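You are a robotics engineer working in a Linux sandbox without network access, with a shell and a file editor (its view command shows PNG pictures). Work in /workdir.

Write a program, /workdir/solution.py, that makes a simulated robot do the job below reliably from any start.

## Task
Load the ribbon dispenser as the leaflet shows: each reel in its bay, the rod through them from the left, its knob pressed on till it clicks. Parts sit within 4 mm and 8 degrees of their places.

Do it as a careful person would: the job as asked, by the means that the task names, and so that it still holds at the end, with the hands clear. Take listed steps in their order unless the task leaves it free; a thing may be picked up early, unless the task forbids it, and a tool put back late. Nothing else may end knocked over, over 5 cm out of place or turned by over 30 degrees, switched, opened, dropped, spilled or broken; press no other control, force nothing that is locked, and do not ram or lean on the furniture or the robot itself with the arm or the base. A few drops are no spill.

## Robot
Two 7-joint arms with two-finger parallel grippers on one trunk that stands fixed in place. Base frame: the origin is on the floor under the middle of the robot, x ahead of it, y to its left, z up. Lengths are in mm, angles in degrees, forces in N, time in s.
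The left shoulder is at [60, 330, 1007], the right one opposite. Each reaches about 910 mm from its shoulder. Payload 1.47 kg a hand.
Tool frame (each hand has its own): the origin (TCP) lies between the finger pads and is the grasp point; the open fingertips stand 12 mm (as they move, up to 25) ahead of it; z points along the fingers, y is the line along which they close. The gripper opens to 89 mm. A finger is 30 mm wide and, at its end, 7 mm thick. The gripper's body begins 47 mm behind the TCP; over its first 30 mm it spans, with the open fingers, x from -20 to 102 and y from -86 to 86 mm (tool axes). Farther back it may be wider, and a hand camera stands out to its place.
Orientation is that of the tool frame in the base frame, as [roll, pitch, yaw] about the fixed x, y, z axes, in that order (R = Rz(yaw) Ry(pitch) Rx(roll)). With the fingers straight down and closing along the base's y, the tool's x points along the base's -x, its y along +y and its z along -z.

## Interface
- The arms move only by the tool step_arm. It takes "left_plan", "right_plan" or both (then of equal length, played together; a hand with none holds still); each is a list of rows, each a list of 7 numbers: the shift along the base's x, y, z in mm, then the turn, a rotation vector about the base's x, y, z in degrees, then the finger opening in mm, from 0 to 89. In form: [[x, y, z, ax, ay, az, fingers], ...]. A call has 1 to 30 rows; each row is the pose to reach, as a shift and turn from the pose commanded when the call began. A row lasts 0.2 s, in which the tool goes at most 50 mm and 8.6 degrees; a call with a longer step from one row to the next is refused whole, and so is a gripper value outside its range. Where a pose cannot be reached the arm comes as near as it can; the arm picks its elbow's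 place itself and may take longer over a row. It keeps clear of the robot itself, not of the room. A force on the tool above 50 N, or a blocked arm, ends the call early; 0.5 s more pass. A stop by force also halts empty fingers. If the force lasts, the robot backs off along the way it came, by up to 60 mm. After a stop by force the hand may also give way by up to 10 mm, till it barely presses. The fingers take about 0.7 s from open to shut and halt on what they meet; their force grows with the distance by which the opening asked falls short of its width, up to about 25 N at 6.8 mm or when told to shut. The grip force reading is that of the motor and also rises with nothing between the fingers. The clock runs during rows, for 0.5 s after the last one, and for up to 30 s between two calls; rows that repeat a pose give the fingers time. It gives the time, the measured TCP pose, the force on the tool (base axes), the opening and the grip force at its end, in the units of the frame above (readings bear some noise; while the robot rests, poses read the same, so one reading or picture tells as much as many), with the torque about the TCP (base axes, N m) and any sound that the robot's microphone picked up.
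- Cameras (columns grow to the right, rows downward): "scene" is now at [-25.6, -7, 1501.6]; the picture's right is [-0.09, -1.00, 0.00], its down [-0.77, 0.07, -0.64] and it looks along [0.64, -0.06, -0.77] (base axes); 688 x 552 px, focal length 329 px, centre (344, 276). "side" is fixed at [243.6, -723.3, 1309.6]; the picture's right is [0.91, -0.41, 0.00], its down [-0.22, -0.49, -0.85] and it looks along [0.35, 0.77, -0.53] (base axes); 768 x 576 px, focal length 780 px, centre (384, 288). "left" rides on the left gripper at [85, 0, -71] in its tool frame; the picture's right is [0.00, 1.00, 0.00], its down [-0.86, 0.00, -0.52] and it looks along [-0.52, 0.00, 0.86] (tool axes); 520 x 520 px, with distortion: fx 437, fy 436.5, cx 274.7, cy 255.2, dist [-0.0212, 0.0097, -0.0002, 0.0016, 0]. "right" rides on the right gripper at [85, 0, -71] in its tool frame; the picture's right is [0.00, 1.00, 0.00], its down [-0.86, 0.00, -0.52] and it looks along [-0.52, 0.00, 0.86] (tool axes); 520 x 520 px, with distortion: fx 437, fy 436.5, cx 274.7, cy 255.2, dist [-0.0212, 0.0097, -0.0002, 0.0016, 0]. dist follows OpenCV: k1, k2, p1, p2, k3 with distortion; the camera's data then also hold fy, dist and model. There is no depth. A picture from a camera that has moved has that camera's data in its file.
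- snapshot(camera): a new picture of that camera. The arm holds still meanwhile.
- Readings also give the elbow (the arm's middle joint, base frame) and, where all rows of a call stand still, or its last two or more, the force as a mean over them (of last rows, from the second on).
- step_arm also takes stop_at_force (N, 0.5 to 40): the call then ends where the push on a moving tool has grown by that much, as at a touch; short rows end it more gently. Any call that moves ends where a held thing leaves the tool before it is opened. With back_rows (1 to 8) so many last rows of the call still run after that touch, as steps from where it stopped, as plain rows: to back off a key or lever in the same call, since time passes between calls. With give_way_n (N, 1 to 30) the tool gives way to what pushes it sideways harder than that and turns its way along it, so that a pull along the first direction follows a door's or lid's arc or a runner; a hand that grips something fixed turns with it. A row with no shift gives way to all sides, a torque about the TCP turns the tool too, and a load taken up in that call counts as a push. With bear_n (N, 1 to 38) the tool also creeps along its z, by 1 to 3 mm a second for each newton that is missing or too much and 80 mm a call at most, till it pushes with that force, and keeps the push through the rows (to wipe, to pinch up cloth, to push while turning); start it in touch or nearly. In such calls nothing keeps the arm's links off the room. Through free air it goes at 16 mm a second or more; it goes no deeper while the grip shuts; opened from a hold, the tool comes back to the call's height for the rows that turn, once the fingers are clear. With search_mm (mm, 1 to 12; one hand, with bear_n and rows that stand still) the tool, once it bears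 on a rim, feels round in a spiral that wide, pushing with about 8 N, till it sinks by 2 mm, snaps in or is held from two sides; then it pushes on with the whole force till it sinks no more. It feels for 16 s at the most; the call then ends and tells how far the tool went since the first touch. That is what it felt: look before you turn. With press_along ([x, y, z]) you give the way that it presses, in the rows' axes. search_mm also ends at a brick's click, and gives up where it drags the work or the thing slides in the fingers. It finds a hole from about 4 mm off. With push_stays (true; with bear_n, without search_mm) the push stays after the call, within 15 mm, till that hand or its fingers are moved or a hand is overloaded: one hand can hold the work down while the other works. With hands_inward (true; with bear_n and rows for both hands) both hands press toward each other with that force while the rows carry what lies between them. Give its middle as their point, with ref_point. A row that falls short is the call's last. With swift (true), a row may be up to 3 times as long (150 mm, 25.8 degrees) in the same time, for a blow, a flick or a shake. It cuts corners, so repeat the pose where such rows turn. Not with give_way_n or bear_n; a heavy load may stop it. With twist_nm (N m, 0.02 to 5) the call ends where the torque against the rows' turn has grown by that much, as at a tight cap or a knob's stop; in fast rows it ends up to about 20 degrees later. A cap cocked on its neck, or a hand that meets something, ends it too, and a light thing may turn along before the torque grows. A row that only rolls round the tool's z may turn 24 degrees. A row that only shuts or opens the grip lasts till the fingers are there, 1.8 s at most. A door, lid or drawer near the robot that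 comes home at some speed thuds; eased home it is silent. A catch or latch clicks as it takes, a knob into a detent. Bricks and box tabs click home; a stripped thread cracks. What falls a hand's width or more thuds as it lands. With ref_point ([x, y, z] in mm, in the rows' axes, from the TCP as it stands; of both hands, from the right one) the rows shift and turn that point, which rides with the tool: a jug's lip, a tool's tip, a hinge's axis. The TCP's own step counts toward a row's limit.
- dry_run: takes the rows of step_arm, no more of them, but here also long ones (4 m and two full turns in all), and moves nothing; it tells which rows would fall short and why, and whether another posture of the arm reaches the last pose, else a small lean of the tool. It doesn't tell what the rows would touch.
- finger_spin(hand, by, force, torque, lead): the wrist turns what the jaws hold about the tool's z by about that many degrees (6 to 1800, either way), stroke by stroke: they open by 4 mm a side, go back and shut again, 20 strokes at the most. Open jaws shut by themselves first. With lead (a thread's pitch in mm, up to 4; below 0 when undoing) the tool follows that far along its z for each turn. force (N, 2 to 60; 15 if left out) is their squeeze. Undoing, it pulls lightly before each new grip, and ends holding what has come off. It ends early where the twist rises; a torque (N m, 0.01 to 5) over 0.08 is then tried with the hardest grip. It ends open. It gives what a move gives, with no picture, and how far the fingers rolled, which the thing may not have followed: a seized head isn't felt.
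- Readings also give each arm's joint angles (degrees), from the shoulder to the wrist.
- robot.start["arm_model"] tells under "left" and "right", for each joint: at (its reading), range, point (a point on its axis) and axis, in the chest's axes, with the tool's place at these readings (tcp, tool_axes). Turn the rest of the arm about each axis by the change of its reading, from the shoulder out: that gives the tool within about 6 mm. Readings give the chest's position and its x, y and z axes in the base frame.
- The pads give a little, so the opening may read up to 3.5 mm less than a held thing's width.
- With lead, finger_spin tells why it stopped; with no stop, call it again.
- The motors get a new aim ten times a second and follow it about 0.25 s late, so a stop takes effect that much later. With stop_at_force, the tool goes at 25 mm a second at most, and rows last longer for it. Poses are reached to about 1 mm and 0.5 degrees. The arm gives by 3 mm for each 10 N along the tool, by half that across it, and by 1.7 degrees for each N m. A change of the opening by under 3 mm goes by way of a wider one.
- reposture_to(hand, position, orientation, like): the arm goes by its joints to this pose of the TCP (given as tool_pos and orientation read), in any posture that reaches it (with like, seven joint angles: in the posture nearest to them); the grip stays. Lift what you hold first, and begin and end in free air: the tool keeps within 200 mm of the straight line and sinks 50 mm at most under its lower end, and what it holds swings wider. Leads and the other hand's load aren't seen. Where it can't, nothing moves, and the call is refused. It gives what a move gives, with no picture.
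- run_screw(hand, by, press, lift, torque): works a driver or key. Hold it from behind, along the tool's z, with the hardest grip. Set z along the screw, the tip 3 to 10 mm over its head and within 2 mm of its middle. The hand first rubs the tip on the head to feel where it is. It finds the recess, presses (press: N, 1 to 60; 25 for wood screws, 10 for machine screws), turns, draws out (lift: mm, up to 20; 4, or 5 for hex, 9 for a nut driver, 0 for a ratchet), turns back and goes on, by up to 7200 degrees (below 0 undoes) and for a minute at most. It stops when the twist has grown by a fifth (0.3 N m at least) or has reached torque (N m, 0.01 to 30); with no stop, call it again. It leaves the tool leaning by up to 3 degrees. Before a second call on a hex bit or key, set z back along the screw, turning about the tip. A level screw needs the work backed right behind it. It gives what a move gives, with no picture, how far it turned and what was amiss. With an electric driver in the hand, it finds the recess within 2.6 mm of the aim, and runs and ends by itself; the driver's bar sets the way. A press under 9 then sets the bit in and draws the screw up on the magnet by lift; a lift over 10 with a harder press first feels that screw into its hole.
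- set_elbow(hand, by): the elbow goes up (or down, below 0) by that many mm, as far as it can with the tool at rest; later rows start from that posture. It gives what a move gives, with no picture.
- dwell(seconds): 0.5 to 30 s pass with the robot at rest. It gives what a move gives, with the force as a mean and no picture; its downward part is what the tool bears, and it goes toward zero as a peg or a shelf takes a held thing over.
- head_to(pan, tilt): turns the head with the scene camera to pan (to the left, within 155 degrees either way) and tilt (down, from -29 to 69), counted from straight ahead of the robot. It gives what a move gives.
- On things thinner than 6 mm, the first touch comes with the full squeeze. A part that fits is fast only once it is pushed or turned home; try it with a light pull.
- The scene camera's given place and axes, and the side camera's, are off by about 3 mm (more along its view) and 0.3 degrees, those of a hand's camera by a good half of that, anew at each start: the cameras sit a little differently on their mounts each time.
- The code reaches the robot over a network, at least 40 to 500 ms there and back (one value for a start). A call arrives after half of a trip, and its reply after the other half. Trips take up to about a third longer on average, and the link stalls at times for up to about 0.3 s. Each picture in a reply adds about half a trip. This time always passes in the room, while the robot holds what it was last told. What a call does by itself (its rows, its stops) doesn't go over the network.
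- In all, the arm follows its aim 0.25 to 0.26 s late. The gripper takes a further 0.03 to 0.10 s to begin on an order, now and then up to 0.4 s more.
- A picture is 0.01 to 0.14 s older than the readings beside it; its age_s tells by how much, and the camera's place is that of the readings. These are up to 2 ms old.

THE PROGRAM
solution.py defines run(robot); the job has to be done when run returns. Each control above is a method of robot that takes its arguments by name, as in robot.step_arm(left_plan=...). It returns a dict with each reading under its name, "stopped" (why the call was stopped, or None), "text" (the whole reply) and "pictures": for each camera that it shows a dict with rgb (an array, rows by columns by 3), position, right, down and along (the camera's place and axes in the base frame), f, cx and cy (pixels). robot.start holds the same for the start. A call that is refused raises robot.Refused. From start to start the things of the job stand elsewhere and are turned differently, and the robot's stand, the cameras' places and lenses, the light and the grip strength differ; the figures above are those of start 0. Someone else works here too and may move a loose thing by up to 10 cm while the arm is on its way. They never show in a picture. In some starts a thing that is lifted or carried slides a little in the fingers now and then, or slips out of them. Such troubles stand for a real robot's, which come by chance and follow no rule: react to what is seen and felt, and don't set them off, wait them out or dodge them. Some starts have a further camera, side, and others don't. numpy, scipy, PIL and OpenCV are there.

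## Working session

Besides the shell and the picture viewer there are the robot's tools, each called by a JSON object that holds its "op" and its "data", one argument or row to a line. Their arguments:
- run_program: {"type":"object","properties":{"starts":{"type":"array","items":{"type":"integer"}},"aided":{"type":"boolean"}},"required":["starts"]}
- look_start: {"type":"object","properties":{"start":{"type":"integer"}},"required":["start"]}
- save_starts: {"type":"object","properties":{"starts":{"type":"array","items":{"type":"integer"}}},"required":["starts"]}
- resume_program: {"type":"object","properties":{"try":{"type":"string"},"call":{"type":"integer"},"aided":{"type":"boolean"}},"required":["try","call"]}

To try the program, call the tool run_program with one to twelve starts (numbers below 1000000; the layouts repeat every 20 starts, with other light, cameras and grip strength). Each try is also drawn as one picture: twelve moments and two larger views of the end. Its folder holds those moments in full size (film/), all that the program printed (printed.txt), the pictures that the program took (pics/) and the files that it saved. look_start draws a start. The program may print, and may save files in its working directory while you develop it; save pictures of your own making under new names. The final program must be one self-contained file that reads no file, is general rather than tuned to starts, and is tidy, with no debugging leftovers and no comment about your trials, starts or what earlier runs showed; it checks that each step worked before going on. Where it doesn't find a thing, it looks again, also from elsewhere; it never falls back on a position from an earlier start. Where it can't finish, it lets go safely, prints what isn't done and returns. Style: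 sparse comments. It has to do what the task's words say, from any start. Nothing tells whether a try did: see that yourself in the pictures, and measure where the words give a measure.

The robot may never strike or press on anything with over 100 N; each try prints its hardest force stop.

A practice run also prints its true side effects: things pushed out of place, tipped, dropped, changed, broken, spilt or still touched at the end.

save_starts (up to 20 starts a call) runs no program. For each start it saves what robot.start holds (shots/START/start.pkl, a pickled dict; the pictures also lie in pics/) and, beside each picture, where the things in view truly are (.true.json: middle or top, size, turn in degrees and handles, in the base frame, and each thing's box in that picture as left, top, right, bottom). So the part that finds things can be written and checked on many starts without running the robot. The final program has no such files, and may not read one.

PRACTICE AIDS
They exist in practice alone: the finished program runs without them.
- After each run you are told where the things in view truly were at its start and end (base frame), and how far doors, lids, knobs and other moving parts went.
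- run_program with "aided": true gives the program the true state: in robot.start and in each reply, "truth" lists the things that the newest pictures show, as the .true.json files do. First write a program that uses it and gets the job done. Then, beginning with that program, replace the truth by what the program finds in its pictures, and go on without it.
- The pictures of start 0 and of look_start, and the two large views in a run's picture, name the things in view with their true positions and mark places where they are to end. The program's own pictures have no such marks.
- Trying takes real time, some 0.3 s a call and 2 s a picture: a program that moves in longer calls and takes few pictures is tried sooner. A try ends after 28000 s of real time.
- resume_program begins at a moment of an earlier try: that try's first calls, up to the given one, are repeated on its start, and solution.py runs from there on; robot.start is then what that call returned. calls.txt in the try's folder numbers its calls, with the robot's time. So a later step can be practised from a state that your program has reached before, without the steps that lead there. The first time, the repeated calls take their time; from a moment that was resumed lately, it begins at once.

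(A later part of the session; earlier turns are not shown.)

```bash
cd /workdir; cat dev/p2_see.py; cat dev/p0_dev.py
```

```text
from p1_geom import *  #IMPORT


class Camera:
    """How a camera is off its given place, and its colour cast; till these are measured, it is rough."""

    def __init__(self, rough=False):
        self.error, self.tinge, self.rough = Pose(), np.zeros(2), rough


class View:
    """One picture, with the means to find and measure bodies in it."""

    def __init__(self, picture, camera, given, bodies, hands):
        self.camera, self.given, self.bodies, self.hands = camera, given, bodies, hands
        self.f = np.array([picture['f'], picture.get('fy', picture['f'])], float)
        self.c = np.array([picture['cx'], picture['cy']], float)
        rgb = np.asarray(picture['rgb'], np.float32)
        self.extent = np.array(rgb.shape[1::-1])
        if 'dist' in picture:
            K = np.r_[np.c_[np.diag(self.f), self.c], [Z]]
            maps = cv2.initUndistortRectifyMap(K, np.array(picture['dist'], float), None, K,
                                               rgb.shape[1::-1], cv2.CV_32FC1)
            rgb = cv2.remap(rgb, *maps, cv2.INTER_CUBIC, borderMode=cv2.BORDER_REPLICATE).clip(0, 255)
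        self.rgb = rgb  #DEV
        self.light = cv2.GaussianBlur((rgb / 255) ** 2.2, (0, 0), 0.7)
        log = np.log(cv2.GaussianBlur(rgb, (0, 0), 0.9) + 10)
        self.chroma, self.bright = log[..., ::2] - log[..., 1:2] - camera.tinge, log.mean(2)
        self.colours = {}

    @property
    def pose(self):
        return self.given @ self.camera.error

    def project(self, points):
        q = self.pose.inv() @ points
        return q[..., :2] / np.maximum(q[..., 2:], 1) * self.f + self.c

    def cast(self, pixel, z):
        pose = self.pose
        ray = pose.R @ np.r_[(pixel - self.c) / self.f, 1]
        return pose.p + ray * (z - pose.p[2]) / min(ray[2], -0.05)

    def scale(self, point):
        return self.f[0] / max((self.pose.inv() @ point)[2], 50)

    def sample(self, image, uv):
        u, v = np.clip(np.round(uv), 0, self.extent - 1).astype(int).T
        return image[v, u]

    def shows(self, points, *but):
        eye, uv = self.pose.p, self.project(points)
        seen = ((uv > 5) & (uv < self.extent - 6)).all(1)
        covers = [(b.shape, b.pose, -0.25) for b in self.bodies if b.local and b not in but]
        for shape, pose, grow in covers + [(shape, pose, 1.5) for shape, pose in self.hands]:
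            back = pose.inv()
            seen[seen] = ~shape.hides(back @ eye, back @ points[seen], grow)
        return seen

    def probe(self, image, body, points):
        points = body.pose @ points
        return self.sample(image, self.project(points[self.shows(points, body)]))

    def outline(self, body, pose, alone=False):
        """The body's edge points that should show, their pixels and their normals in the picture."""
        eye = pose.inv() @ self.pose.p
        points, tangents = body.shape.edges(eye)
        seen = ~body.shape.hides(eye, points)
        if not alone:
            seen[seen] = self.shows(pose @ points[seen], body)
        points, ahead = pose @ points[seen], pose @ (points + 0.1 * tangents)[seen]
        uv = self.project(points)
        return points, uv, unit(self.project(ahead) - uv)[:, ::-1] * (-1, 1)

    def edges(self, uv, normal, reach):
        """How far along each normal the four clearest edges lie, and how clear they are."""
        offsets = np.arange(-reach - 1.5, reach + 1.6, 0.5)
        profile = 0
        for aside in (-1.5, 0, 1.5):
            at = (uv + aside * normal[:, ::-1] * (-1, 1))[:, None] + offsets[:, None] * normal[:, None]
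            at = at.astype(np.float32)
            profile += cv2.remap(self.light, at[..., 0], at[..., 1], cv2.INTER_CUBIC,
                                 borderMode=cv2.BORDER_REPLICATE)
        slope = size(profile[:, 2:] - profile[:, :-2])
        before, here, after = slope[:, :-2], slope[:, 1:-1], slope[:, 2:]
        contrast = here / (size(profile[:, 2:-2]) + 0.1)
        clear = np.where((here >= before) & (here > after), contrast / (contrast + 0.08), 0)
        exact = offsets[2:-2] + 0.25 * np.clip((before - after) / (before - 2 * here + after - 1e-9), -1, 1)
        best = np.argsort(-clear, 1)[:, :4]
        return np.take_along_axis(exact, best, 1), np.take_along_axis(clear, best, 1)

    def colour(self, tint):
        """How like a tint each pixel is: log red/green, log blue/green, and the spread of both."""
        if tint not in self.colours:
            like = np.clip(2 - size((self.chroma - tint[:2]) / tint[2:]), 0, 1)
            if size(tint[:2]) < 0.2:
                like *= np.clip((self.bright - np.percentile(self.bright, 80) + 0.9) * 2, 0, 1)
            self.colours[tint] = like.astype(np.float32)
        return self.colours[tint]

    def table(self, near):
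        """The pixels that have the colour of the table top round a point."""
        cells = lattice(*[np.arange(-120, 121, 6)] * 2, [0]) + (*near[:2], TABLE)
        chroma = self.sample(self.chroma, self.project(cells[self.shows(cells)]))
        if len(chroma) < 50:
            raise Trouble('the table does not show')
        greenest = chroma[chroma[:, 0] <= np.percentile(chroma[:, 0], 40)]
        return size((self.chroma - np.median(greenest, 0)) / (0.08, 0.12)) < 1

    def vacancy(self, target):
        """A test for points near target: do they keep clear of all that shows and has no model?"""
        table = self.table(target.pose.p)
        known = [b for b in self.bodies if b is target or b.local and (b.level or b.carrier)]

        def bare(points):
            uv = self.project(points)
            free = self.sample(table, uv) | ((uv < 0) | (uv > self.extent)).any(1)
            for shape, pose in [(b.shape, b.pose) for b in known] + self.hands:
                free[~free] = shape.hides(pose.inv() @ self.pose.p, pose.inv() @ points[~free], 3)
            return free

        def vacant(points):
            for share in (0, 0.5, 1):
                points = points[~bare(points - share * np.outer(points[:, 2] - TABLE, Z))]
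            return len(points) < 3
        return vacant

    def match(self, body):
        """From 0 to 1: how well the picture bears out the body's pose."""
        _, uv, normal = self.outline(body, body.pose)
        skin, moat = (self.probe(self.colour(body.tint), body, points) for points in (body.shape.skin, body.shape.moat))
        if len(uv) < 15 or not body.level and (body.pose @ body.shape.corners)[:, 2].min() < TABLE - 8:
            return 0.0
        offset, clear = self.edges(uv, normal, 2)
        tinted = min(1, 0.3 + 1.4 * (skin.sum() + 0.5) / (len(skin) + 1))
        apart = 1 - 0.5 * moat.sum() / (len(moat) + 1)
        return (clear * np.exp(-0.5 * offset ** 2)).max(1).mean() * tinted * apart

    def spots(self, body, near, within, most):
        """Places on the table where there is a patch of the body's colour and size."""
        family = [b for b in self.bodies if body in (b, b.carrier)]
        like, r = np.max([self.colour(b.tint) for b in family], 0), body.radius * self.scale(near)
        patch = cv2.GaussianBlur(like, (0, 0), 0.6 * r) - cv2.GaussianBlur(like, (0, 0), 1.5 * r)
        peaks = (patch > 0.06) & (patch >= cv2.dilate(patch, np.ones((int(r) * 2 + 1,) * 2)))
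        v, u = np.nonzero(peaks)
        places = [self.cast(np.array([u[i], v[i]]), TABLE + body.middle) for i in np.argsort(-patch[v, u])]
        places = [p for p in places if size((p - near)[:2]) < within]
        return [p for p in places if self.shows(p[None] + 8 * Z, *family)[0]][:most]

    def evidence(self, body, blur):
        """Maps of edges in eight directions, and one of the body's colour."""
        feature = np.dstack([self.bright, 1.5 * self.chroma]).astype(np.float32)
        gx, gy = (cv2.Sobel(feature, cv2.CV_32F, *d) / 8 for d in ((1, 0), (0, 1)))
        along = [size(gx * np.cos(t) + gy * np.sin(t)) for t in np.arange(8) * np.pi / 8]
        maps, kernel = [], np.ones((int(blur) * 2 + 1,) * 2)
        for i in range(8):
            edge = np.maximum(along[i] - along[i - 4], 0).astype(np.float32)
            maps.append(cv2.GaussianBlur(cv2.dilate(edge / (edge + 0.03), kernel), (0, 0), blur))
        return np.array(maps + [self.colour(body.tint)])

    def guesses(self, body, maps, spot, lies, span, step):
        """The best place round a spot for each way the body may lie."""
        camera, found = self.pose, []
        square = lattice(*[np.arange(-span, span + 0.1, step)] * 2, [0])
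        for R, heights in lies:
            rise = body.middle if isinstance(body, Stand) else 0
            centres = [self.cast(self.project(spot), TABLE + h + rise) - rise * Z for h in heights]
            places = np.vstack([square + c for c in centres])
            pose = Pose(np.mean(centres, 0), R)
            points, _, normal = self.outline(body, pose, alone=True)
            skip = len(points) // 100 + 1
            kind = np.round(np.arctan2(normal[::skip, 1], normal[::skip, 0]) * 8 / np.pi).astype(int) % 8
            n, m = len(kind), len(body.shape.skin)
            spokes = (np.r_[points[::skip], pose @ body.shape.skin] - pose.p) @ camera.R
            q = (camera.inv() @ places).astype(np.float32)[:, None] + spokes.astype(np.float32)
            u, v = (np.clip(q[..., i] / q[..., 2] * self.f[i] + self.c[i] + 0.5, 0, self.extent[i] - 1).astype(int)
                    for i in (0, 1))
            score = maps[np.r_[kind, [8] * m], v, u] @ np.r_[[1 / n] * n, [0.4 / m] * m]
            found.append((score.max(), Pose(places[score.argmax()], R)))
        return found

    def choose(self, body, guesses, reach, needed):
        before, best = body.local, (needed, None)
        for _, pose in sorted(guesses, key=lambda guess: -guess[0])[:6]:
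            body.pose = pose
            fit([body], [self], (reach + 3, 4, 2))
            best = max(best, (self.match(body), body.local), key=lambda pair: pair[0])
        body.local = best[1] or before
        self.best = best[0]  #DEV
        return best[1] is not None

    def find(self, body, near, within, needed):
        step = 4.0 if body.level else 2.5
        blur = max(1.0, 0.5 * step * self.scale(near))
        maps, guesses = self.evidence(body, blur), []
        for spot in self.spots(body, near, within, 6 if isinstance(body, Rod) else 2):
            guesses += self.guesses(body, maps, spot, body.lies(), 0.7 * body.radius, step)
        return self.choose(body, guesses, max(3, 2 * blur), needed)

    def find_near(self, body, rotations, needed):
        middle = body.pose.p
        lies = [(R, middle[2] - TABLE + np.array([-5, 0, 5])) for R in rotations]
        guesses = self.guesses(body, self.evidence(body, 3), middle, lies, 16, 2)
        return self.choose(body, guesses, 6, needed)

    def hole(self, knob):
        """Above 0 if the end of the knob that faces the camera is the one with the hole."""
        eye = knob.pose.inv() @ self.pose.p
        inner, outer = (self.sample(self.bright, self.project(knob.pose @ knob.shape.ring(12 * np.sign(eye[0]), r)[0]))
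                        for r in (2.5, 6.6))
        return np.median(outer) - np.median(inner) - 0.15

    def find_leaflet(self, leaflet, near):
        lies = [(turn(yaw * Z), [0.0]) for yaw in range(-105, -74, 3)]
        guesses = self.guesses(leaflet, self.evidence(leaflet, 1.5), near, lies, 220, 6)
        return self.choose(leaflet, guesses, 3, 0.4)


def best_step(J, offsets, clear, prior, moved, reach):
    """Of many starting points, the step that lays the most model edges on picture edges."""
    n, k = J.shape
    outer = (J[:, :, None] * J[:, None]).reshape(n, -1)
    scatter = np.linalg.cholesky(np.linalg.inv(J.T @ J * k / n / (reach / 2) ** 2 + 4 * np.diag(prior)))
    steps = np.random.default_rng(0).normal(size=(60 if reach > 2 else 1, k)) @ scatter.T
    steps[0] = 0
    for width in np.geomspace(max(0.8, reach / 3), 0.7, 7):
        miss = (offsets - (steps @ J.T)[..., None]).astype(np.float32)
        like = clear * np.exp(-0.5 * (miss / np.float32(width)) ** 2)
        pick = like.argmax(2)[..., None]
        miss, weight = (np.take_along_axis(a, pick, 2)[..., 0] for a in (miss, like))
        stiffness = (weight @ outer).reshape(-1, k, k) + np.diag(prior)
        steps += np.linalg.solve(stiffness, ((weight * miss) @ J - prior * (moved + steps))[..., None])[..., 0]
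    return steps[(weight.sum(1) - (moved + steps) ** 2 @ prior).argmax()]


def fit(bodies, views, reaches=(5, 3, 2), camera=None):
    """Moves the bodies, and the camera on its mount if one is given, till model and picture edges agree."""
    n = 6 * len(bodies)
    rough = not camera and any(view.camera.rough for view in views)
    slack = [(20, 20, 4 if rough else 0.001, 0.001, 0.001, 20) if b.level else (10, 10, 10, 8, 8, 8) for b in bodies]
    for body in bodies:
        if body.level and not rough:
            body.drop()
    prior = 1 / np.r_[np.ravel(slack), [2.5] * 3 + [0.2] * 3 if camera else []] ** 2
    for reach in reaches:
        found = []
        for view, (i, body) in itertools.product(views, enumerate(bodies)):
            points, uv, normal = view.outline(body, body.pose)
            if len(uv):
                q, lean = view.pose.inv() @ points, normal * view.f
                pull = np.c_[lean, -(lean * q[:, :2]).sum(1) / q[:, 2]] / q[:, 2:]
                outer = pull @ view.pose.R.T
                J = np.zeros((len(uv), len(prior)))
                J[:, 6 * i:6 * i + 6] = np.c_[outer, np.radians(np.cross(points - body.pose.p, outer))]
                if view.camera is camera:
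                    J[:, n:] = -np.c_[pull, np.radians(np.cross(q, pull))]
                found.append((J, *view.edges(uv, normal, reach)))
        if not found:
            return
        moved = np.r_[np.zeros(n), Pose().step_to(camera.error) if camera else []]
        step = best_step(*map(np.vstack, zip(*found)), prior, moved, reach)
        for body, pose in [(b, b.pose.nudged(step[6 * i:6 * i + 6])) for i, b in enumerate(bodies)]:
            body.pose = pose
        if camera:
            camera.error = camera.error @ Pose().nudged(step[n:])


def fingertip(gap):
    return np.interp(gap, (0, 22, 54, 62, 75, 89), (24.5, 25, 22.2, 21, 17.5, 12))


def hand_boxes(gap):
    """The gripper as boxes in the tool frame; the first two are the ends of the fingers."""
    tip, y = fingertip(gap), gap / 2
    boxes = [(-15, 15, y, y + 7, tip - 22, tip), (-15, 15, y, y + 17, tip - 45, tip - 16),
             (-20, 20, y, y + 42, -80, tip - 45)]
    boxes = [(x0, x1, side * y0, side * y1, z0, z1) for x0, x1, y0, y1, z0, z1 in boxes for side in (1, -1)]
    return boxes + [(-40, 40, -50, 50, -110, -60), (-50, 50, -50, 50, -300, -100),
                    (-78, -40, -30, 30, -155, -95), (50, 102, -16, 16, -100, -55)]


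def hand_shape(gap, parts):
    shape = Shape()
    for box in hand_boxes(gap)[:parts]:
        shape.box(*box, edges=False)
    return shape


@functools.lru_cache(None)
def hand_points(gap):
    return np.vstack([lattice(*[np.linspace(a, b, int(abs(b - a) / (6 if i < 2 else 20)) + 2)
                                for a, b in np.reshape(box, (3, 2))]) for i, box in enumerate(hand_boxes(gap))])


import pickle, time, json
np.set_printoptions(suppress=True, linewidth=250, precision=2)
class DEV: log = open('log.txt', 'w'); n = 0; k = 0; truth = None; click = False; job = None; t0 = time.process_time(); stop = STOP_AT_TROUBLE
def dev_print(*a): print(*a, file=DEV.log, flush=True)
def dev_start(job): DEV.job = job
def dev_clicked(): return DEV.click
def dev_call(control, args, r):
    DEV.n += 1
    if r.get('truth'): DEV.truth = r['truth']
    extra = {k: v for k, v in r.items() if k in ('sound', 'sounds') or not (k.startswith(('left', 'right', 'chest', 'head')) or k in ('stopped', 'text', 'time_s', 'pictures', 'truth'))}
    if 'click' in r['text']: DEV.click = True
    if control == 'step_arm':
        for h in ('left', 'right'):
            if h + '_plan' in args:
                p = args[h + '_plan']
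                dev_print(f"  {DEV.n} {r['time_s']} {h} n{len(p)}", np.array(p[-1]).round(1), args.get('stop_at_force', ''), '->', r[h + '_tool_pos'], 'F', r.get(h + '_mean force', r[h + '_ft_force']), 'gap', r[h + '_finger_gap'], 'J', np.round(r[h + '_joint angles']).astype(int)[[2, 3, 6]], r['stopped'] or '', extra or '')
    elif control != 'dwell' or extra: dev_print(f"  {DEV.n} {r.get('time_s')} {control}", args.get('camera', ''), extra or '', f'cpu {time.process_time() - DEV.t0:.0f}')
    if control == 'dwell': DEV.read = {k: v for k, v in r.items() if k not in ('pictures', 'truth')}
    if control == 'snapshot' and hasattr(DEV, 'read'):
        DEV.read['F'] = 0
        json.dump({'read': DEV.read, 'truth': r.get('truth')}, open(f'read{DEV.n:03d}.json', 'w'), default=lambda a: np.asarray(a).tolist())
def dev_truth(b):
    for t in DEV.truth or []:
        n = t['name']
        if 'reel' in n: n = {18: 'red', 34: 'pink', 26: 'purple'}[t['size'][2]] + ' reel'
        if {'ribbon dispenser stand': 'stand', 'dispenser rod': 'rod', 'rod knob': 'knob'}.get(n, n) == b.name: return t['centre'], t['yaw'], t['tilt']
def dev_note(what, body, *views):
    P = body.pose
    dev_print(what, body.name, P.p, f'yaw {P.yaw:.2f} pitch {np.degrees(np.arcsin(P.axis[2])):.2f}', 'match', np.array([v.match(body) for v in views]), ('local', body.local.p, np.degrees(body.local.axis)) if body.carrier else '', dev_truth(body) or '')
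    for v in views[:2]:
        im = cv2.resize(v.rgb.astype(np.uint8), None, fx=2, fy=2, interpolation=cv2.INTER_CUBIC)
        for q in v.outline(body, P)[1]: cv2.circle(im, tuple(np.round(q * 2 + .5).astype(int).tolist()), 1, (0, 0, 255) if body.name in ('stand', 'leaflet', 'rod') else (255, 255, 0), -1)
        DEV.k += 1
        cv2.imwrite(f'o{DEV.n:03d}_{DEV.k:03d}_{what.split()[0]}_{body.name.split()[0]}.jpg', im[..., ::-1])
def dev_image(name, a): cv2.imwrite(f'o{DEV.n:03d}_{name}.png', cv2.resize(np.clip(a[::-1, ::-1] * 2 + 60 * (a[::-1, ::-1] > 0), 0, 255).astype(np.uint8), None, fx=3, fy=3, interpolation=cv2.INTER_NEAREST))
def dev_check(job, arm, *bodies):
    if not CHECKS: return
    v = job.snap(arm); old = [b.local for b in bodies]
    for b in bodies: fit([b], [v], (4, 3, 2)); dev_note('check', b, v)
    dev_print('rel', bodies[1].pose.inv() @ bodies[0].pose.p)
    for b, o in zip(bodies, old): b.local = o
def dev_trouble(t):
    dev_print('TROUBLE', t)
    if DEV.stop: raise SystemError(str(t))
def dev_end(job):
    for b in job.loaded(): dev_print('END', b.name, b.local.p)
```

```bash
cd /workdir; python - <<'E'
from PIL import Image
d='runs/034_start5000/pics/'
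ims=[Image.open(d+n+'.png').convert('RGB') for n in ['008_scene','012_right','043_right','080_right','084_right','087_right']]
W=Image.new('RGB',(688+520*2,552+520))
W.paste(ims[0],(0,0));W.paste(ims[1],(688,0));W.paste(ims[2],(1208,0));W.paste(ims[3],(0,552));W.paste(ims[4],(688,552));W.paste(ims[5],(1208,552))
W.save('/tmp/m.png')
E
head -c 5000 runs/034_start5000/calls.txt
```

```text
1 0.2 s snapshot
2 0.5 s snapshot
3 2.7 s reposture_to
4 5.2 s reposture_to
5 6.4 s head_to
6 7.6 s dwell
7 7.8 s snapshot
8 15.0 s step_arm
9 16.1 s dwell
10 16.3 s snapshot
11 22.4 s step_arm
12 23.6 s dwell
13 23.9 s snapshot
14 29.6 s step_arm
15 30.8 s dwell
16 30.9 s snapshot
17 36.7 s step_arm
18 43.7 s step_arm
19 44.8 s step_arm
20 45.9 s dwell
21 46.1 s snapshot
22 53.5 s step_arm
23 54.6 s step_arm
24 55.7 s dwell
25 55.9 s snapshot
26 61.4 s step_arm
27 62.7 s step_arm
28 64.0 s step_arm
29 69.4 s step_arm
30 71.2 s reposture_to
31 76.5 s step_arm
32 77.6 s dwell
33 77.8 s snapshot
34 83.8 s step_arm
35 85.0 s dwell
36 85.1 s snapshot
37 89.7 s step_arm
38 90.9 s dwell
39 91.1 s snapshot
40 98.7 s step_arm
41 100.4 s step_arm
42 101.5 s dwell
43 101.7 s snapshot
44 106.8 s step_arm
45 110.7 s reposture_to
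46 111.9 s dwell
47 112.0 s snapshot
48 116.7 s step_arm
49 117.9 s dwell
50 118.0 s snapshot
51 124.2 s step_arm
52 125.3 s dwell
53 125.5 s snapshot
54 135.3 s step_arm
55 137.0 s step_arm
56 138.1 s dwell
57 138.3 s snapshot
58 148.0 s step_arm
59 150.4 s step_arm
60 154.4 s step_arm
61 155.6 s dwell
62 155.7 s snapshot
63 160.8 s step_arm
64 162.0 s dwell
65 162.2 s snapshot
66 167.2 s step_arm
67 168.4 s dwell
68 168.6 s snapshot
69 176.2 s step_arm
70 177.4 s dwell
71 177.6 s snapshot
72 184.9 s step_arm
73 186.0 s dwell
74 186.2 s snapshot
75 195.1 s step_arm
76 196.2 s dwell
77 196.4 s snapshot
78 207.7 s step_arm
79 208.8 s step_arm
80 210.8 s reposture_to
81 212.0 s dwell
82 212.1 s snapshot
83 217.0 s step_arm
84 218.2 s dwell
85 218.3 s snapshot
86 220.2 s step_arm
87 222.6 s step_arm
88 223.7 s step_arm
89 224.8 s step_arm
90 226.7 s step_arm
91 229.0 s step_arm
92 230.2 s step_arm
93 232.4 s step_arm
94 233.6 s dwell
95 234.8 s step_arm
96 236.3 s step_arm
97 238.0 s step_arm
98 242.6 s step_arm
99 248.1 s step_arm
100 249.3 s dwell
101 249.4 s snapshot
102 256.7 s step_arm
103 257.8 s dwell
104 258.0 s snapshot
105 267.0 s step_arm
106 268.2 s dwell
107 268.3 s snapshot
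108 279.4 s step_arm
109 280.5 s step_arm
110 282.6 s reposture_to
111 283.8 s dwell
112 283.9 s snapshot
113 285.4 s dwell
114 285.5 s snapshot
115 289.6 s step_arm
116 290.8 s dwell
117 290.9 s snapshot
118 303.2 s step_arm
119 304.4 s dwell
120 304.5 s snapshot
121 306.3 s step_arm
122 308.6 s step_arm
123 309.7 s step_arm
124 310.7 s step_arm
125 311.8 s step_arm
126 313.5 s step_arm
127 314.7 s step_arm
128 316.9 s dwell
129 318.6 s step_arm
130 324.5 s step_arm
131 325.6 s dwell
132 325.8 s snapshot
133 327.6 s step_arm
134 330.3 s step_arm
135 331.5 s dwell
136 331.6 s snapshot
137 333.2 s step_arm
138 334.3 s step_arm
139 335.3 s step_arm
140 337.4 s step_arm
141 339.6 s step_arm
142 341.9 s step_arm
143 343.0 s dwell
144 344.5 s step_arm
145 346.1 s step_arm
146 353.2 s step_arm
147 357.1 s step_arm
148 358.2 s dwell
149 358.4 s snapshot
150 365.5 s step_arm
151 366.7 s dwell
152 366.9 s snapshot
153 370.9 s step_arm
154 372.0 s dwell
155 372.2 s snapshot
156 382.8 s step_arm
157 389.1 s step_arm
158 390.3 s dwell
159 390.4 s snapshot
160 392.2 s step_arm
161 394.5 s step_arm
162 395.6 s step_arm
163 397.2 s step_arm
164 398.5 s step_arm
165 400.6 s dwell
166 402.3 s step_arm
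167 409.1 s step_arm
168 413.1 s step_arm
169 414.3 s dwell
170 414.4 s snapshot
171 416.2 s step_arm
172 418.9 s step_arm
173 420.0 s dwell
174 420.2 s snapshot
175 421.7 s step_arm
176 423.8 s step_arm
177 424.8 s step_arm
178 427.1 s step_arm
179 429.1 s step_arm
180 432.1 s step_arm
181 433.2 s dwell
182 434.7 s step_arm
183 436.4 s step_arm
184 439.7 s step_arm
185 440.9 s dwell
186 441.1 s snapshot
187 448.1 s step_arm
188 449.3 s dwell
189 449.4 s snapshot
190 453.6 s step_arm
191 454.8 s dwell
192 454.9 s snapshot
193 464.5 s step_arm
194 470.8 s step_arm
195 471.9 s dwell
196 472.1 s snapshot
197 473.9 s step_arm
198 476.3 s step_arm
199 477.4 s step_arm
200 478.8 s step_arm
201 480.1 s step_arm
202 482.2 s dwell
203 483.9 s step_arm
204 487.4 s step_arm
205 488.6 s dwell
206 488.7 s snapshot
207 490.3 s step_arm
208 492.9 s step_arm
209 494.1 s dwell
210 494.3 s snapshot
211 495.6 s step_arm
212 497.7 s step_arm
213 498.8 s step_arm
214 499.9 s step_arm
215 500.9 s step_arm
216 502.0 s step_arm
217 504.2 s step_arm
218 506.3 s step_arm
219 509.1 s step_arm
220 510.6 s step_arm
221 512.3 s step_arm
222 519.1 s step_arm
223 523.0 s step_arm
224 524.2 s dwell
225 524.4 s snapshot
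226 530.6 s step_arm
227 531.7 s dwell
228 531.9 s snapshot
229 533.4 s dwell
230 533.5 s snapshot
231 539.9 s step_arm
232 541.1 s dwell
233 541.2 s snapshot
234 549.4 s step_arm
235 551.7 s step_arm
236 552.8 s dwell
237 553.0 s snapshot
238 561.2 s step_arm
239 562.3 s dwell
240 562.5 s snapshot
241 569.8 s step_arm
242 572.1 s step_arm
243 573.3 s dwell
244 573.4 s snapshot
245 582.5 s step_arm
246 584.8 s step_arm
247 588.2 s step_arm
248 589.4 s dwell
249 589.6 s snapshot
250 598.4 s step_arm
251 603.1 s step_arm
252 604.3 s dwell
253 604.5 s sn
```

View /tmp/m.png

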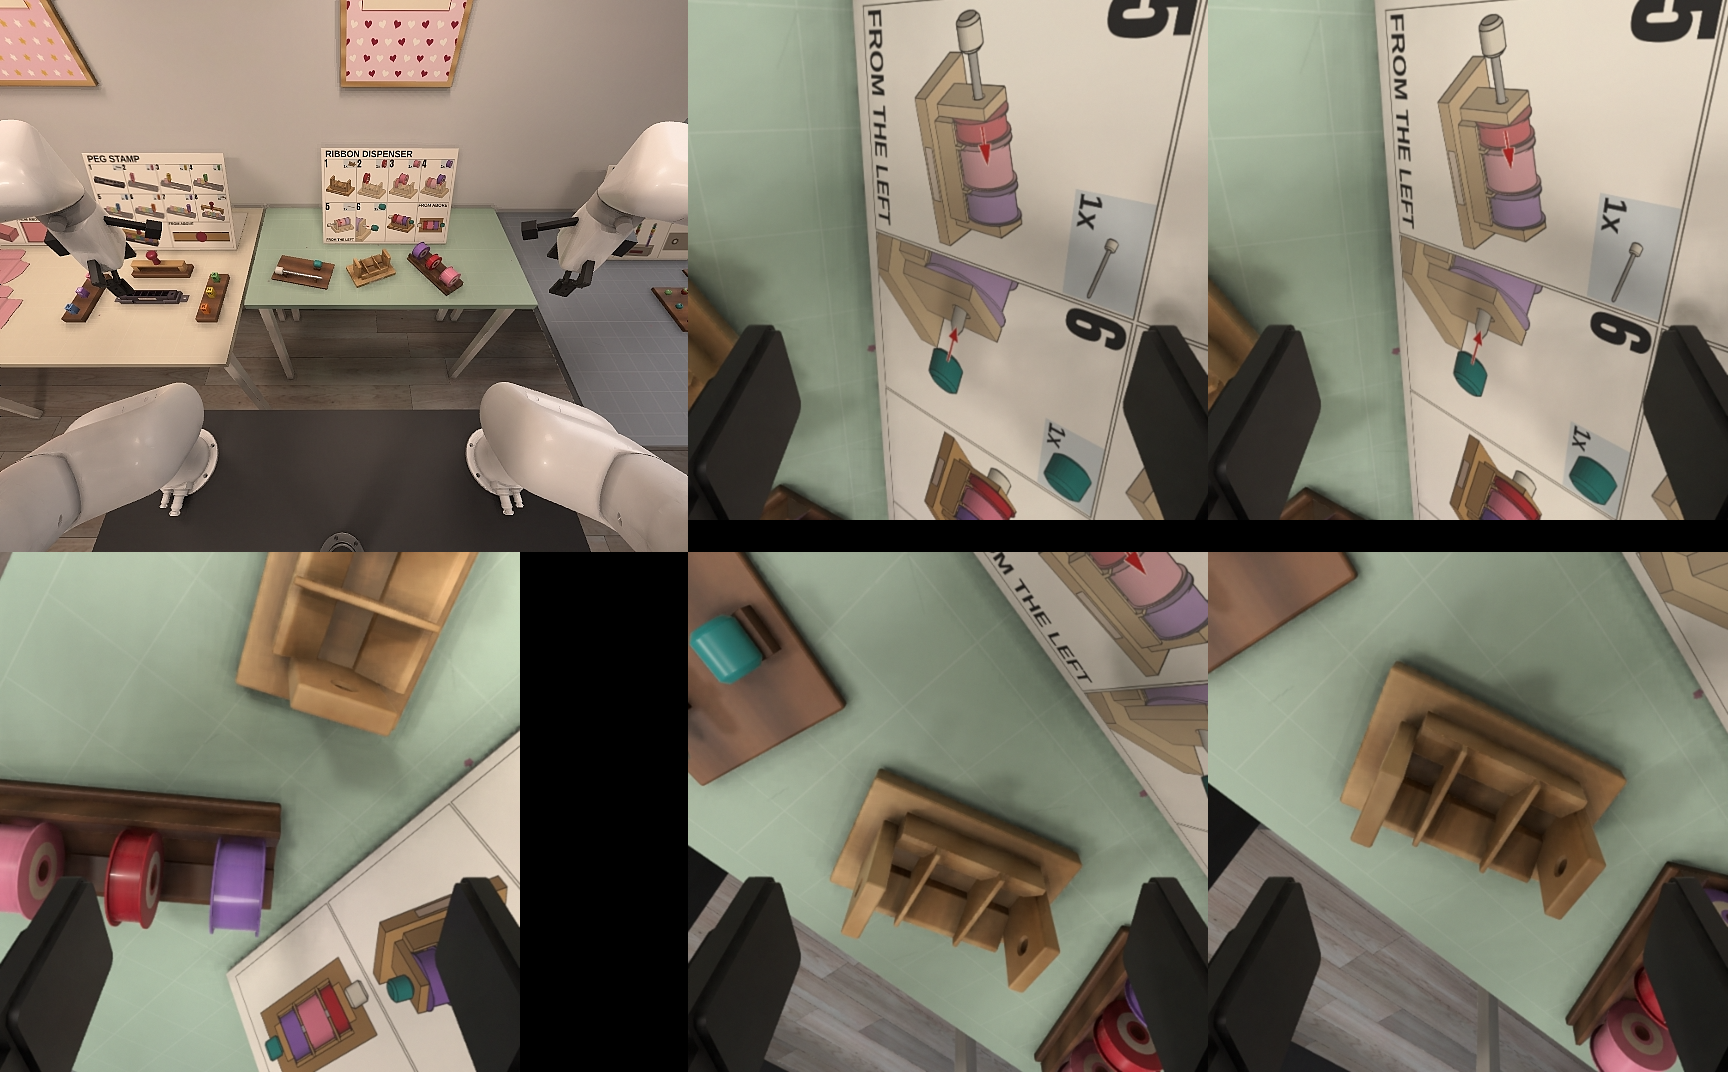

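```bash
cd /workdir; cat dev/p1_geom.py
```

```text
"""Loads the ribbon dispenser: three reels into their bays, the rod from the left, then the knob."""
import collections
import contextlib
import functools
import itertools

import cv2
import numpy as np
from scipy.spatial import ConvexHull
from scipy.spatial.transform import Rotation

X, Y, Z = np.eye(3)
TABLE, CELL = 740.0, 4
GRID = np.arange(330, 900, CELL), np.arange(-600, 500, CELL)

# The stand's x runs from its left wall to its right one; the x of a round part is its axis.
WALL, HOLE, SEAT = 54.5, 52.0, 49.5
REEL, KNOB, SHAFT = 27.0, 11.0, 4.0
SHOULDER, TIP = 12.0, 138.5
HOME = TIP - SHOULDER

# Where fingers close on a part: the middle along its axis, half the length they may cover, and their gap.
Hold = collections.namedtuple('Hold', 'x span width by_ends')


class Trouble(Exception):
    pass


def turn(v):
    return cv2.Rodrigues(np.radians(np.asarray(v, float)))[0]


def angles(R):
    return Rotation.from_matrix(R).as_rotvec(degrees=True)


def wrap(a):
    return (a + 180) % 360 - 180


def size(v):
    return np.linalg.norm(v, axis=-1)


def unit(v):
    return v / (size(v)[..., None] + 1e-9)


def heading(v):
    return np.degrees(np.arctan2(v[1], v[0]))


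def between(a, b):
    return np.degrees(np.arctan2(size(np.cross(a, b)), a @ b))


def swing(a, b):
    """The least rotation that takes direction a to direction b."""
    return turn(unit(np.cross(a, b)) * between(a, b))


def lattice(*ranges):
    return np.stack(np.meshgrid(*ranges, indexing='ij'), -1).reshape(-1, len(ranges))


CELLS = lattice(*GRID, [TABLE])


class Pose:
    def __init__(self, p=(0, 0, 0), R=np.eye(3)):
        self.p, self.R = np.array(p, float), np.array(R, float)

    def __matmul__(self, other):
        if isinstance(other, Pose):
            return Pose(self @ other.p, self.R @ other.R)
        return np.asarray(other, float) @ self.R.T + self.p

    def __add__(self, shift):
        return Pose(self.p + shift, self.R)

    def inv(self):
        return Pose(-self.p @ self.R, self.R.T)

    def nudged(self, step):
        return Pose(self.p + step[:3], turn(step[3:]) @ self.R)

    def step_to(self, other):
        return np.r_[other.p - self.p, angles(other.R @ self.R.T)]

    def near(self, other, mm, degrees):
        step = self.step_to(other)
        return size(step[:3]) < mm and size(step[3:]) < degrees

    @property
    def axis(self):
        return self.R[:, 0]

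    @property
    def yaw(self):
        return heading(self.axis)


def cell(points):
    return tuple(np.searchsorted(GRID[i][:-1], points[..., i] - CELL / 2) for i in (0, 1))


def flat(p, yaw):
    return Pose(p, turn(yaw * Z))


class Shape:
    """Convex solids, with points along the edges that a camera can see on them."""

    def __init__(self, step=2.0):
        self.step = step
        self.solids, self.cones = [], []
        self.points = self.tangents = self.corners = self.skin = self.moat = np.zeros((0, 3))

    def add(self, points, tangents):
        self.points = np.r_[self.points, points]
        self.tangents = np.r_[self.tangents, np.broadcast_to(tangents, points.shape)]

    def spread(self, a, b):
        n = max(1, int(size(b - a) / self.step + 0.3))
        return a + np.outer((np.arange(n) + 0.5) / n, b - a)

    def line(self, a, b):
        a, b = np.array(a, float), np.array(b, float)
        self.add(self.spread(a, b), unit(b - a))

    def ring(self, x, r, z=0.0, n=None):
        n = n or int(6.3 * r / self.step) + 6
        t = np.arange(n) * 2 * np.pi / n
        c, s = np.cos(t), np.sin(t)
        return np.c_[np.full(n, x), r * c, z + r * s], np.c_[0 * t, -s, c]

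    def solid(self, corners):
        self.solids.append(np.unique(ConvexHull(corners).equations.round(5), axis=0))
        self.corners = np.r_[self.corners, corners]

    def prism(self, x0, x1, outline, edges=True):
        a, b = (np.c_[np.full(len(outline), x), outline] for x in (x0, x1))
        self.solid(np.r_[a, b])
        for i in range(len(outline) if edges else 0):
            for p, q in ((a[i - 1], a[i]), (b[i - 1], b[i]), (a[i], b[i])):
                if max(p[2], q[2]) > 0:
                    self.line(p, q)

    def box(self, x0, x1, y0, y1, z0, z1, edges=True):
        self.prism(x0, x1, [(y0, z0), (y1, z0), (y1, z1), (y0, z1)], edges)

    def lathe(self, profile, rings):
        self.solid(np.vstack([self.ring(x, r, n=20)[0] for x, r in profile]))
        self.cones += list(zip(profile, profile[1:]))
        for i in rings:
            self.add(*self.ring(*profile[i]))

    def edges(self, eye):
        """Fixed edges, and the outlines of round surfaces as seen from eye."""
        points, tangents = [self.points], [self.tangents]
        for (x0, r0), (x1, r1) in self.cones:
            c = (r0 + (eye[0] - x0) * (r1 - r0) / (x1 - x0)) / (size(eye[1:]) + 1e-9)
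            if abs(c) < 1:
                for t in np.arctan2(eye[2], eye[1]) + np.array([-1, 1]) * np.arccos(c):
                    out = np.array([0, np.cos(t), np.sin(t)])
                    a, b = x0 * X + r0 * out, x1 * X + r1 * out
                    points.append(self.spread(a, b))
                    tangents.append(np.broadcast_to(unit(b - a), points[-1].shape))
        return np.vstack(points), np.vstack(tangents)

    def hides(self, eye, points, grow=-0.25):
        hidden = np.zeros(len(points), bool)
        for planes in self.solids:
            start = planes[:, :3] @ eye + planes[:, 3] - grow
            rate = (points - eye) @ planes[:, :3].T + 1e-9
            t = -start / rate
            hidden |= np.where(rate < 0, t, 0).max(1) < np.where(rate > 0, t, 1).min(1)
        return hidden

    def distance(self, points):
        return min((points @ s[:, :3].T + s[:, 3]).max(1).min() for s in self.solids)


class Body:
    """A thing of the job; one that is held or loaded rides with its carrier."""

    level, half, tilt, sure, berth, height = False, 11.0, 10, 0.42, 0.0, 50.0
    headings = 20, 50, -10, 90, -50, -90, 130, 170, -160, -130

    def __init__(self, name, step):
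        self.name, self.shape = name, Shape(step)
        self.local, self.carrier, self.hold, self.cramped, self.laid = None, None, None, False, []

    @property
    def pose(self):
        return self.carrier.pose @ self.local if self.carrier else self.local

    @pose.setter
    def pose(self, pose):
        self.local = self.carrier.pose.inv() @ pose if self.carrier else pose

    @property
    def held(self):
        return bool(self.carrier) and (not isinstance(self.carrier, Body) or self.carrier.held)

    @property
    def holds(self):
        return Hold(0, self.half, round(2 * self.radius), False), Hold(0, 0.7 * self.radius, round(2 * self.half), True)

    @property
    def width(self):
        return self.hold.width

    def ride(self, carrier):
        pose, self.carrier = self.pose, carrier
        self.pose = pose

    def drop(self):
        x, y, z = self.pose.p
        self.pose = flat((x, y, TABLE if self.level else min(z, TABLE + HOLE)), self.pose.yaw)


class Stand(Body):
    level, radius, middle, sure, height, tint = True, 45.0, 25.0, 0.35, 75.0, (0.21, -0.33, 0.09, 0.13)

    def __init__(self):
        super().__init__('stand', 2.5)
        s = self.shape
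        s.box(-68, 68, -42, 42, 0, 13)
        for side, divider in ((-1, -23.3), (1, 15.35)):
            s.box(side * 44.5, side * WALL, -19.8, 19.8, 13, 67.7)
            rail = [(9.2, 13), (30, 13), (30, 35.3), (26.1, 35.3), (9.2, 21.1)]
            s.prism(-44.4, 44.4, np.array(rail) * (side, 1))
            s.box(divider - 1.4, divider + 1.4, -30, 30, 13, 41.7)
            for x in (44.5, WALL):
                s.add(*s.ring(side * x, 5.8, HOLE))
        self.foot = lattice(np.linspace(-68, 68, 9), np.linspace(-42, 42, 5), [0])
        s.skin = np.r_[lattice(np.linspace(-62, 62, 9), [-36, 36], [11]),
                       lattice([-51, 51], [-14, 0, 14], [25, 66])]

    def lies(self):
        return [(turn(yaw * Z), [0.0]) for yaw in range(0, 360, 6)]


class Leaflet(Body):
    level, radius, middle, berth, tint = True, 130.0, 130.0, 11.0, (0.04, -0.08, 0.07, 0.08)

    def __init__(self):
        super().__init__('leaflet', 8.0)
        s = self.shape
        s.prism(-210, 210, [(0, 0), (143, 265), (195, 265), (195, 0)], edges=False)
        face = [(-209, 0, 1), (-209, 143, 265), (209, 143, 265), (209, 0, 1)]
        for i in range(4):
            s.line(face[i - 1], face[i])
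        s.skin = np.array([(x, 143 * t, 265 * t) for x, t in lattice(np.linspace(-195, 195, 9), [0.04, 0.45, 0.95])])


class Reel(Body):
    radius, middle, perch, sunk, berth, height = REEL, 35.0, 32.0, 17.0, 1.2, 74.0

    def __init__(self, name, width, bay, tint):
        super().__init__(name, 2.5)
        self.half, self.place, self.tint = width / 2, Pose((bay, 0, SEAT)), tint
        s, inner = self.shape, self.half - 1.5
        for side in (-1, 1):
            s.lathe(sorted([(side * self.half, REEL), (side * inner, REEL)]), [0, 1])
            for r in (5.7, 8.8, 16):
                s.add(*s.ring(side * self.half, r))
        s.lathe([(-inner, 24.2), (inner, 24.2)], [0, 1])
        s.skin = np.vstack([s.ring(x * inner, 22, n=12)[0] for x in (-1, 0, 1)])

    def lies(self):
        rolling = [(turn(yaw * Z), [27, 38, 50, 64, 92]) for yaw in range(0, 180, 10)]
        leaning = [(turn(yaw * Z) @ turn(pitch * Y), [30, 48, 66, 84])
                   for yaw in range(0, 360, 20) for pitch in (25, 55)]
        return rolling + leaning + [(turn(90 * Y), self.half + np.array([0, 12, 24, 42, 66]))]


class Rod(Body):
    radius, middle, perch, sunk, tint, tilt = KNOB, 22.0, 23.0, 1.5, (0.03, -0.05, 0.06, 0.08), 20
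    place, headings = Pose((-WALL - SHOULDER, 0, HOLE - 0.5)), (-90, -60, -120, -30, -150, 90, 60, 120)
    holds = Hold(0, 11, 22, False), Hold(62, 20, 8, False), Hold(112, 12, 8, False)

    def __init__(self):
        super().__init__('rod', 2.5)
        s = self.shape
        s.lathe([(-12, 7.8), (-9.3, KNOB), (9.3, KNOB), (SHOULDER, 7.8)], [0, 1, 2, 3])
        s.lathe([(SHOULDER, SHAFT), (TIP - 6.4, SHAFT), (TIP, 1.8)], [])
        s.add(*s.ring(TIP, 1.8, n=16))
        s.skin = np.r_[s.ring(-6, 7, n=6)[0], s.ring(6, 7, n=6)[0], np.outer(np.linspace(20, 130, 12), X)]
        s.moat = np.r_[lattice(np.linspace(25, 125, 6), [-9, 9], [0]), lattice([-6, 6], [-16, 16], [0])]

    def lies(self):
        slopes = ((1.5, [12, 26, 51]), (-14, [12]), (12, [36]))
        return [(turn(yaw * Z) @ turn(pitch * Y), heights) for yaw in range(0, 360, 3) for pitch, heights in slopes]


class Knob(Body):
    """Its hole opens toward its x."""

    radius, middle, perch, sunk, sure, tint = KNOB, 20.0, 16.0, 6.0, 0.36, (-0.68, -0.03, 0.2, 0.1)
    place = flat((WALL + 13.5, 0, HOLE - 0.7), 180)

    def __init__(self):
        super().__init__('knob', 1.5)
        s = self.shape
        s.lathe([(-12, 8.1), (-9.1, KNOB), (9.1, KNOB), (12, 8.1)], [0, 1, 2, 3])
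        s.skin = np.r_[s.ring(-8, 8.5, n=8)[0], s.ring(8, 8.5, n=8)[0]]

    def lies(self):
        rolling = [(turn(yaw * Z), [11, 23, 51]) for yaw in range(0, 180, 15)]
        leaning = [(turn(yaw * Z) @ turn(45 * Y), [14]) for yaw in range(0, 360, 20)]
        return rolling + leaning + [(turn(90 * Y), [12, 22])]
```

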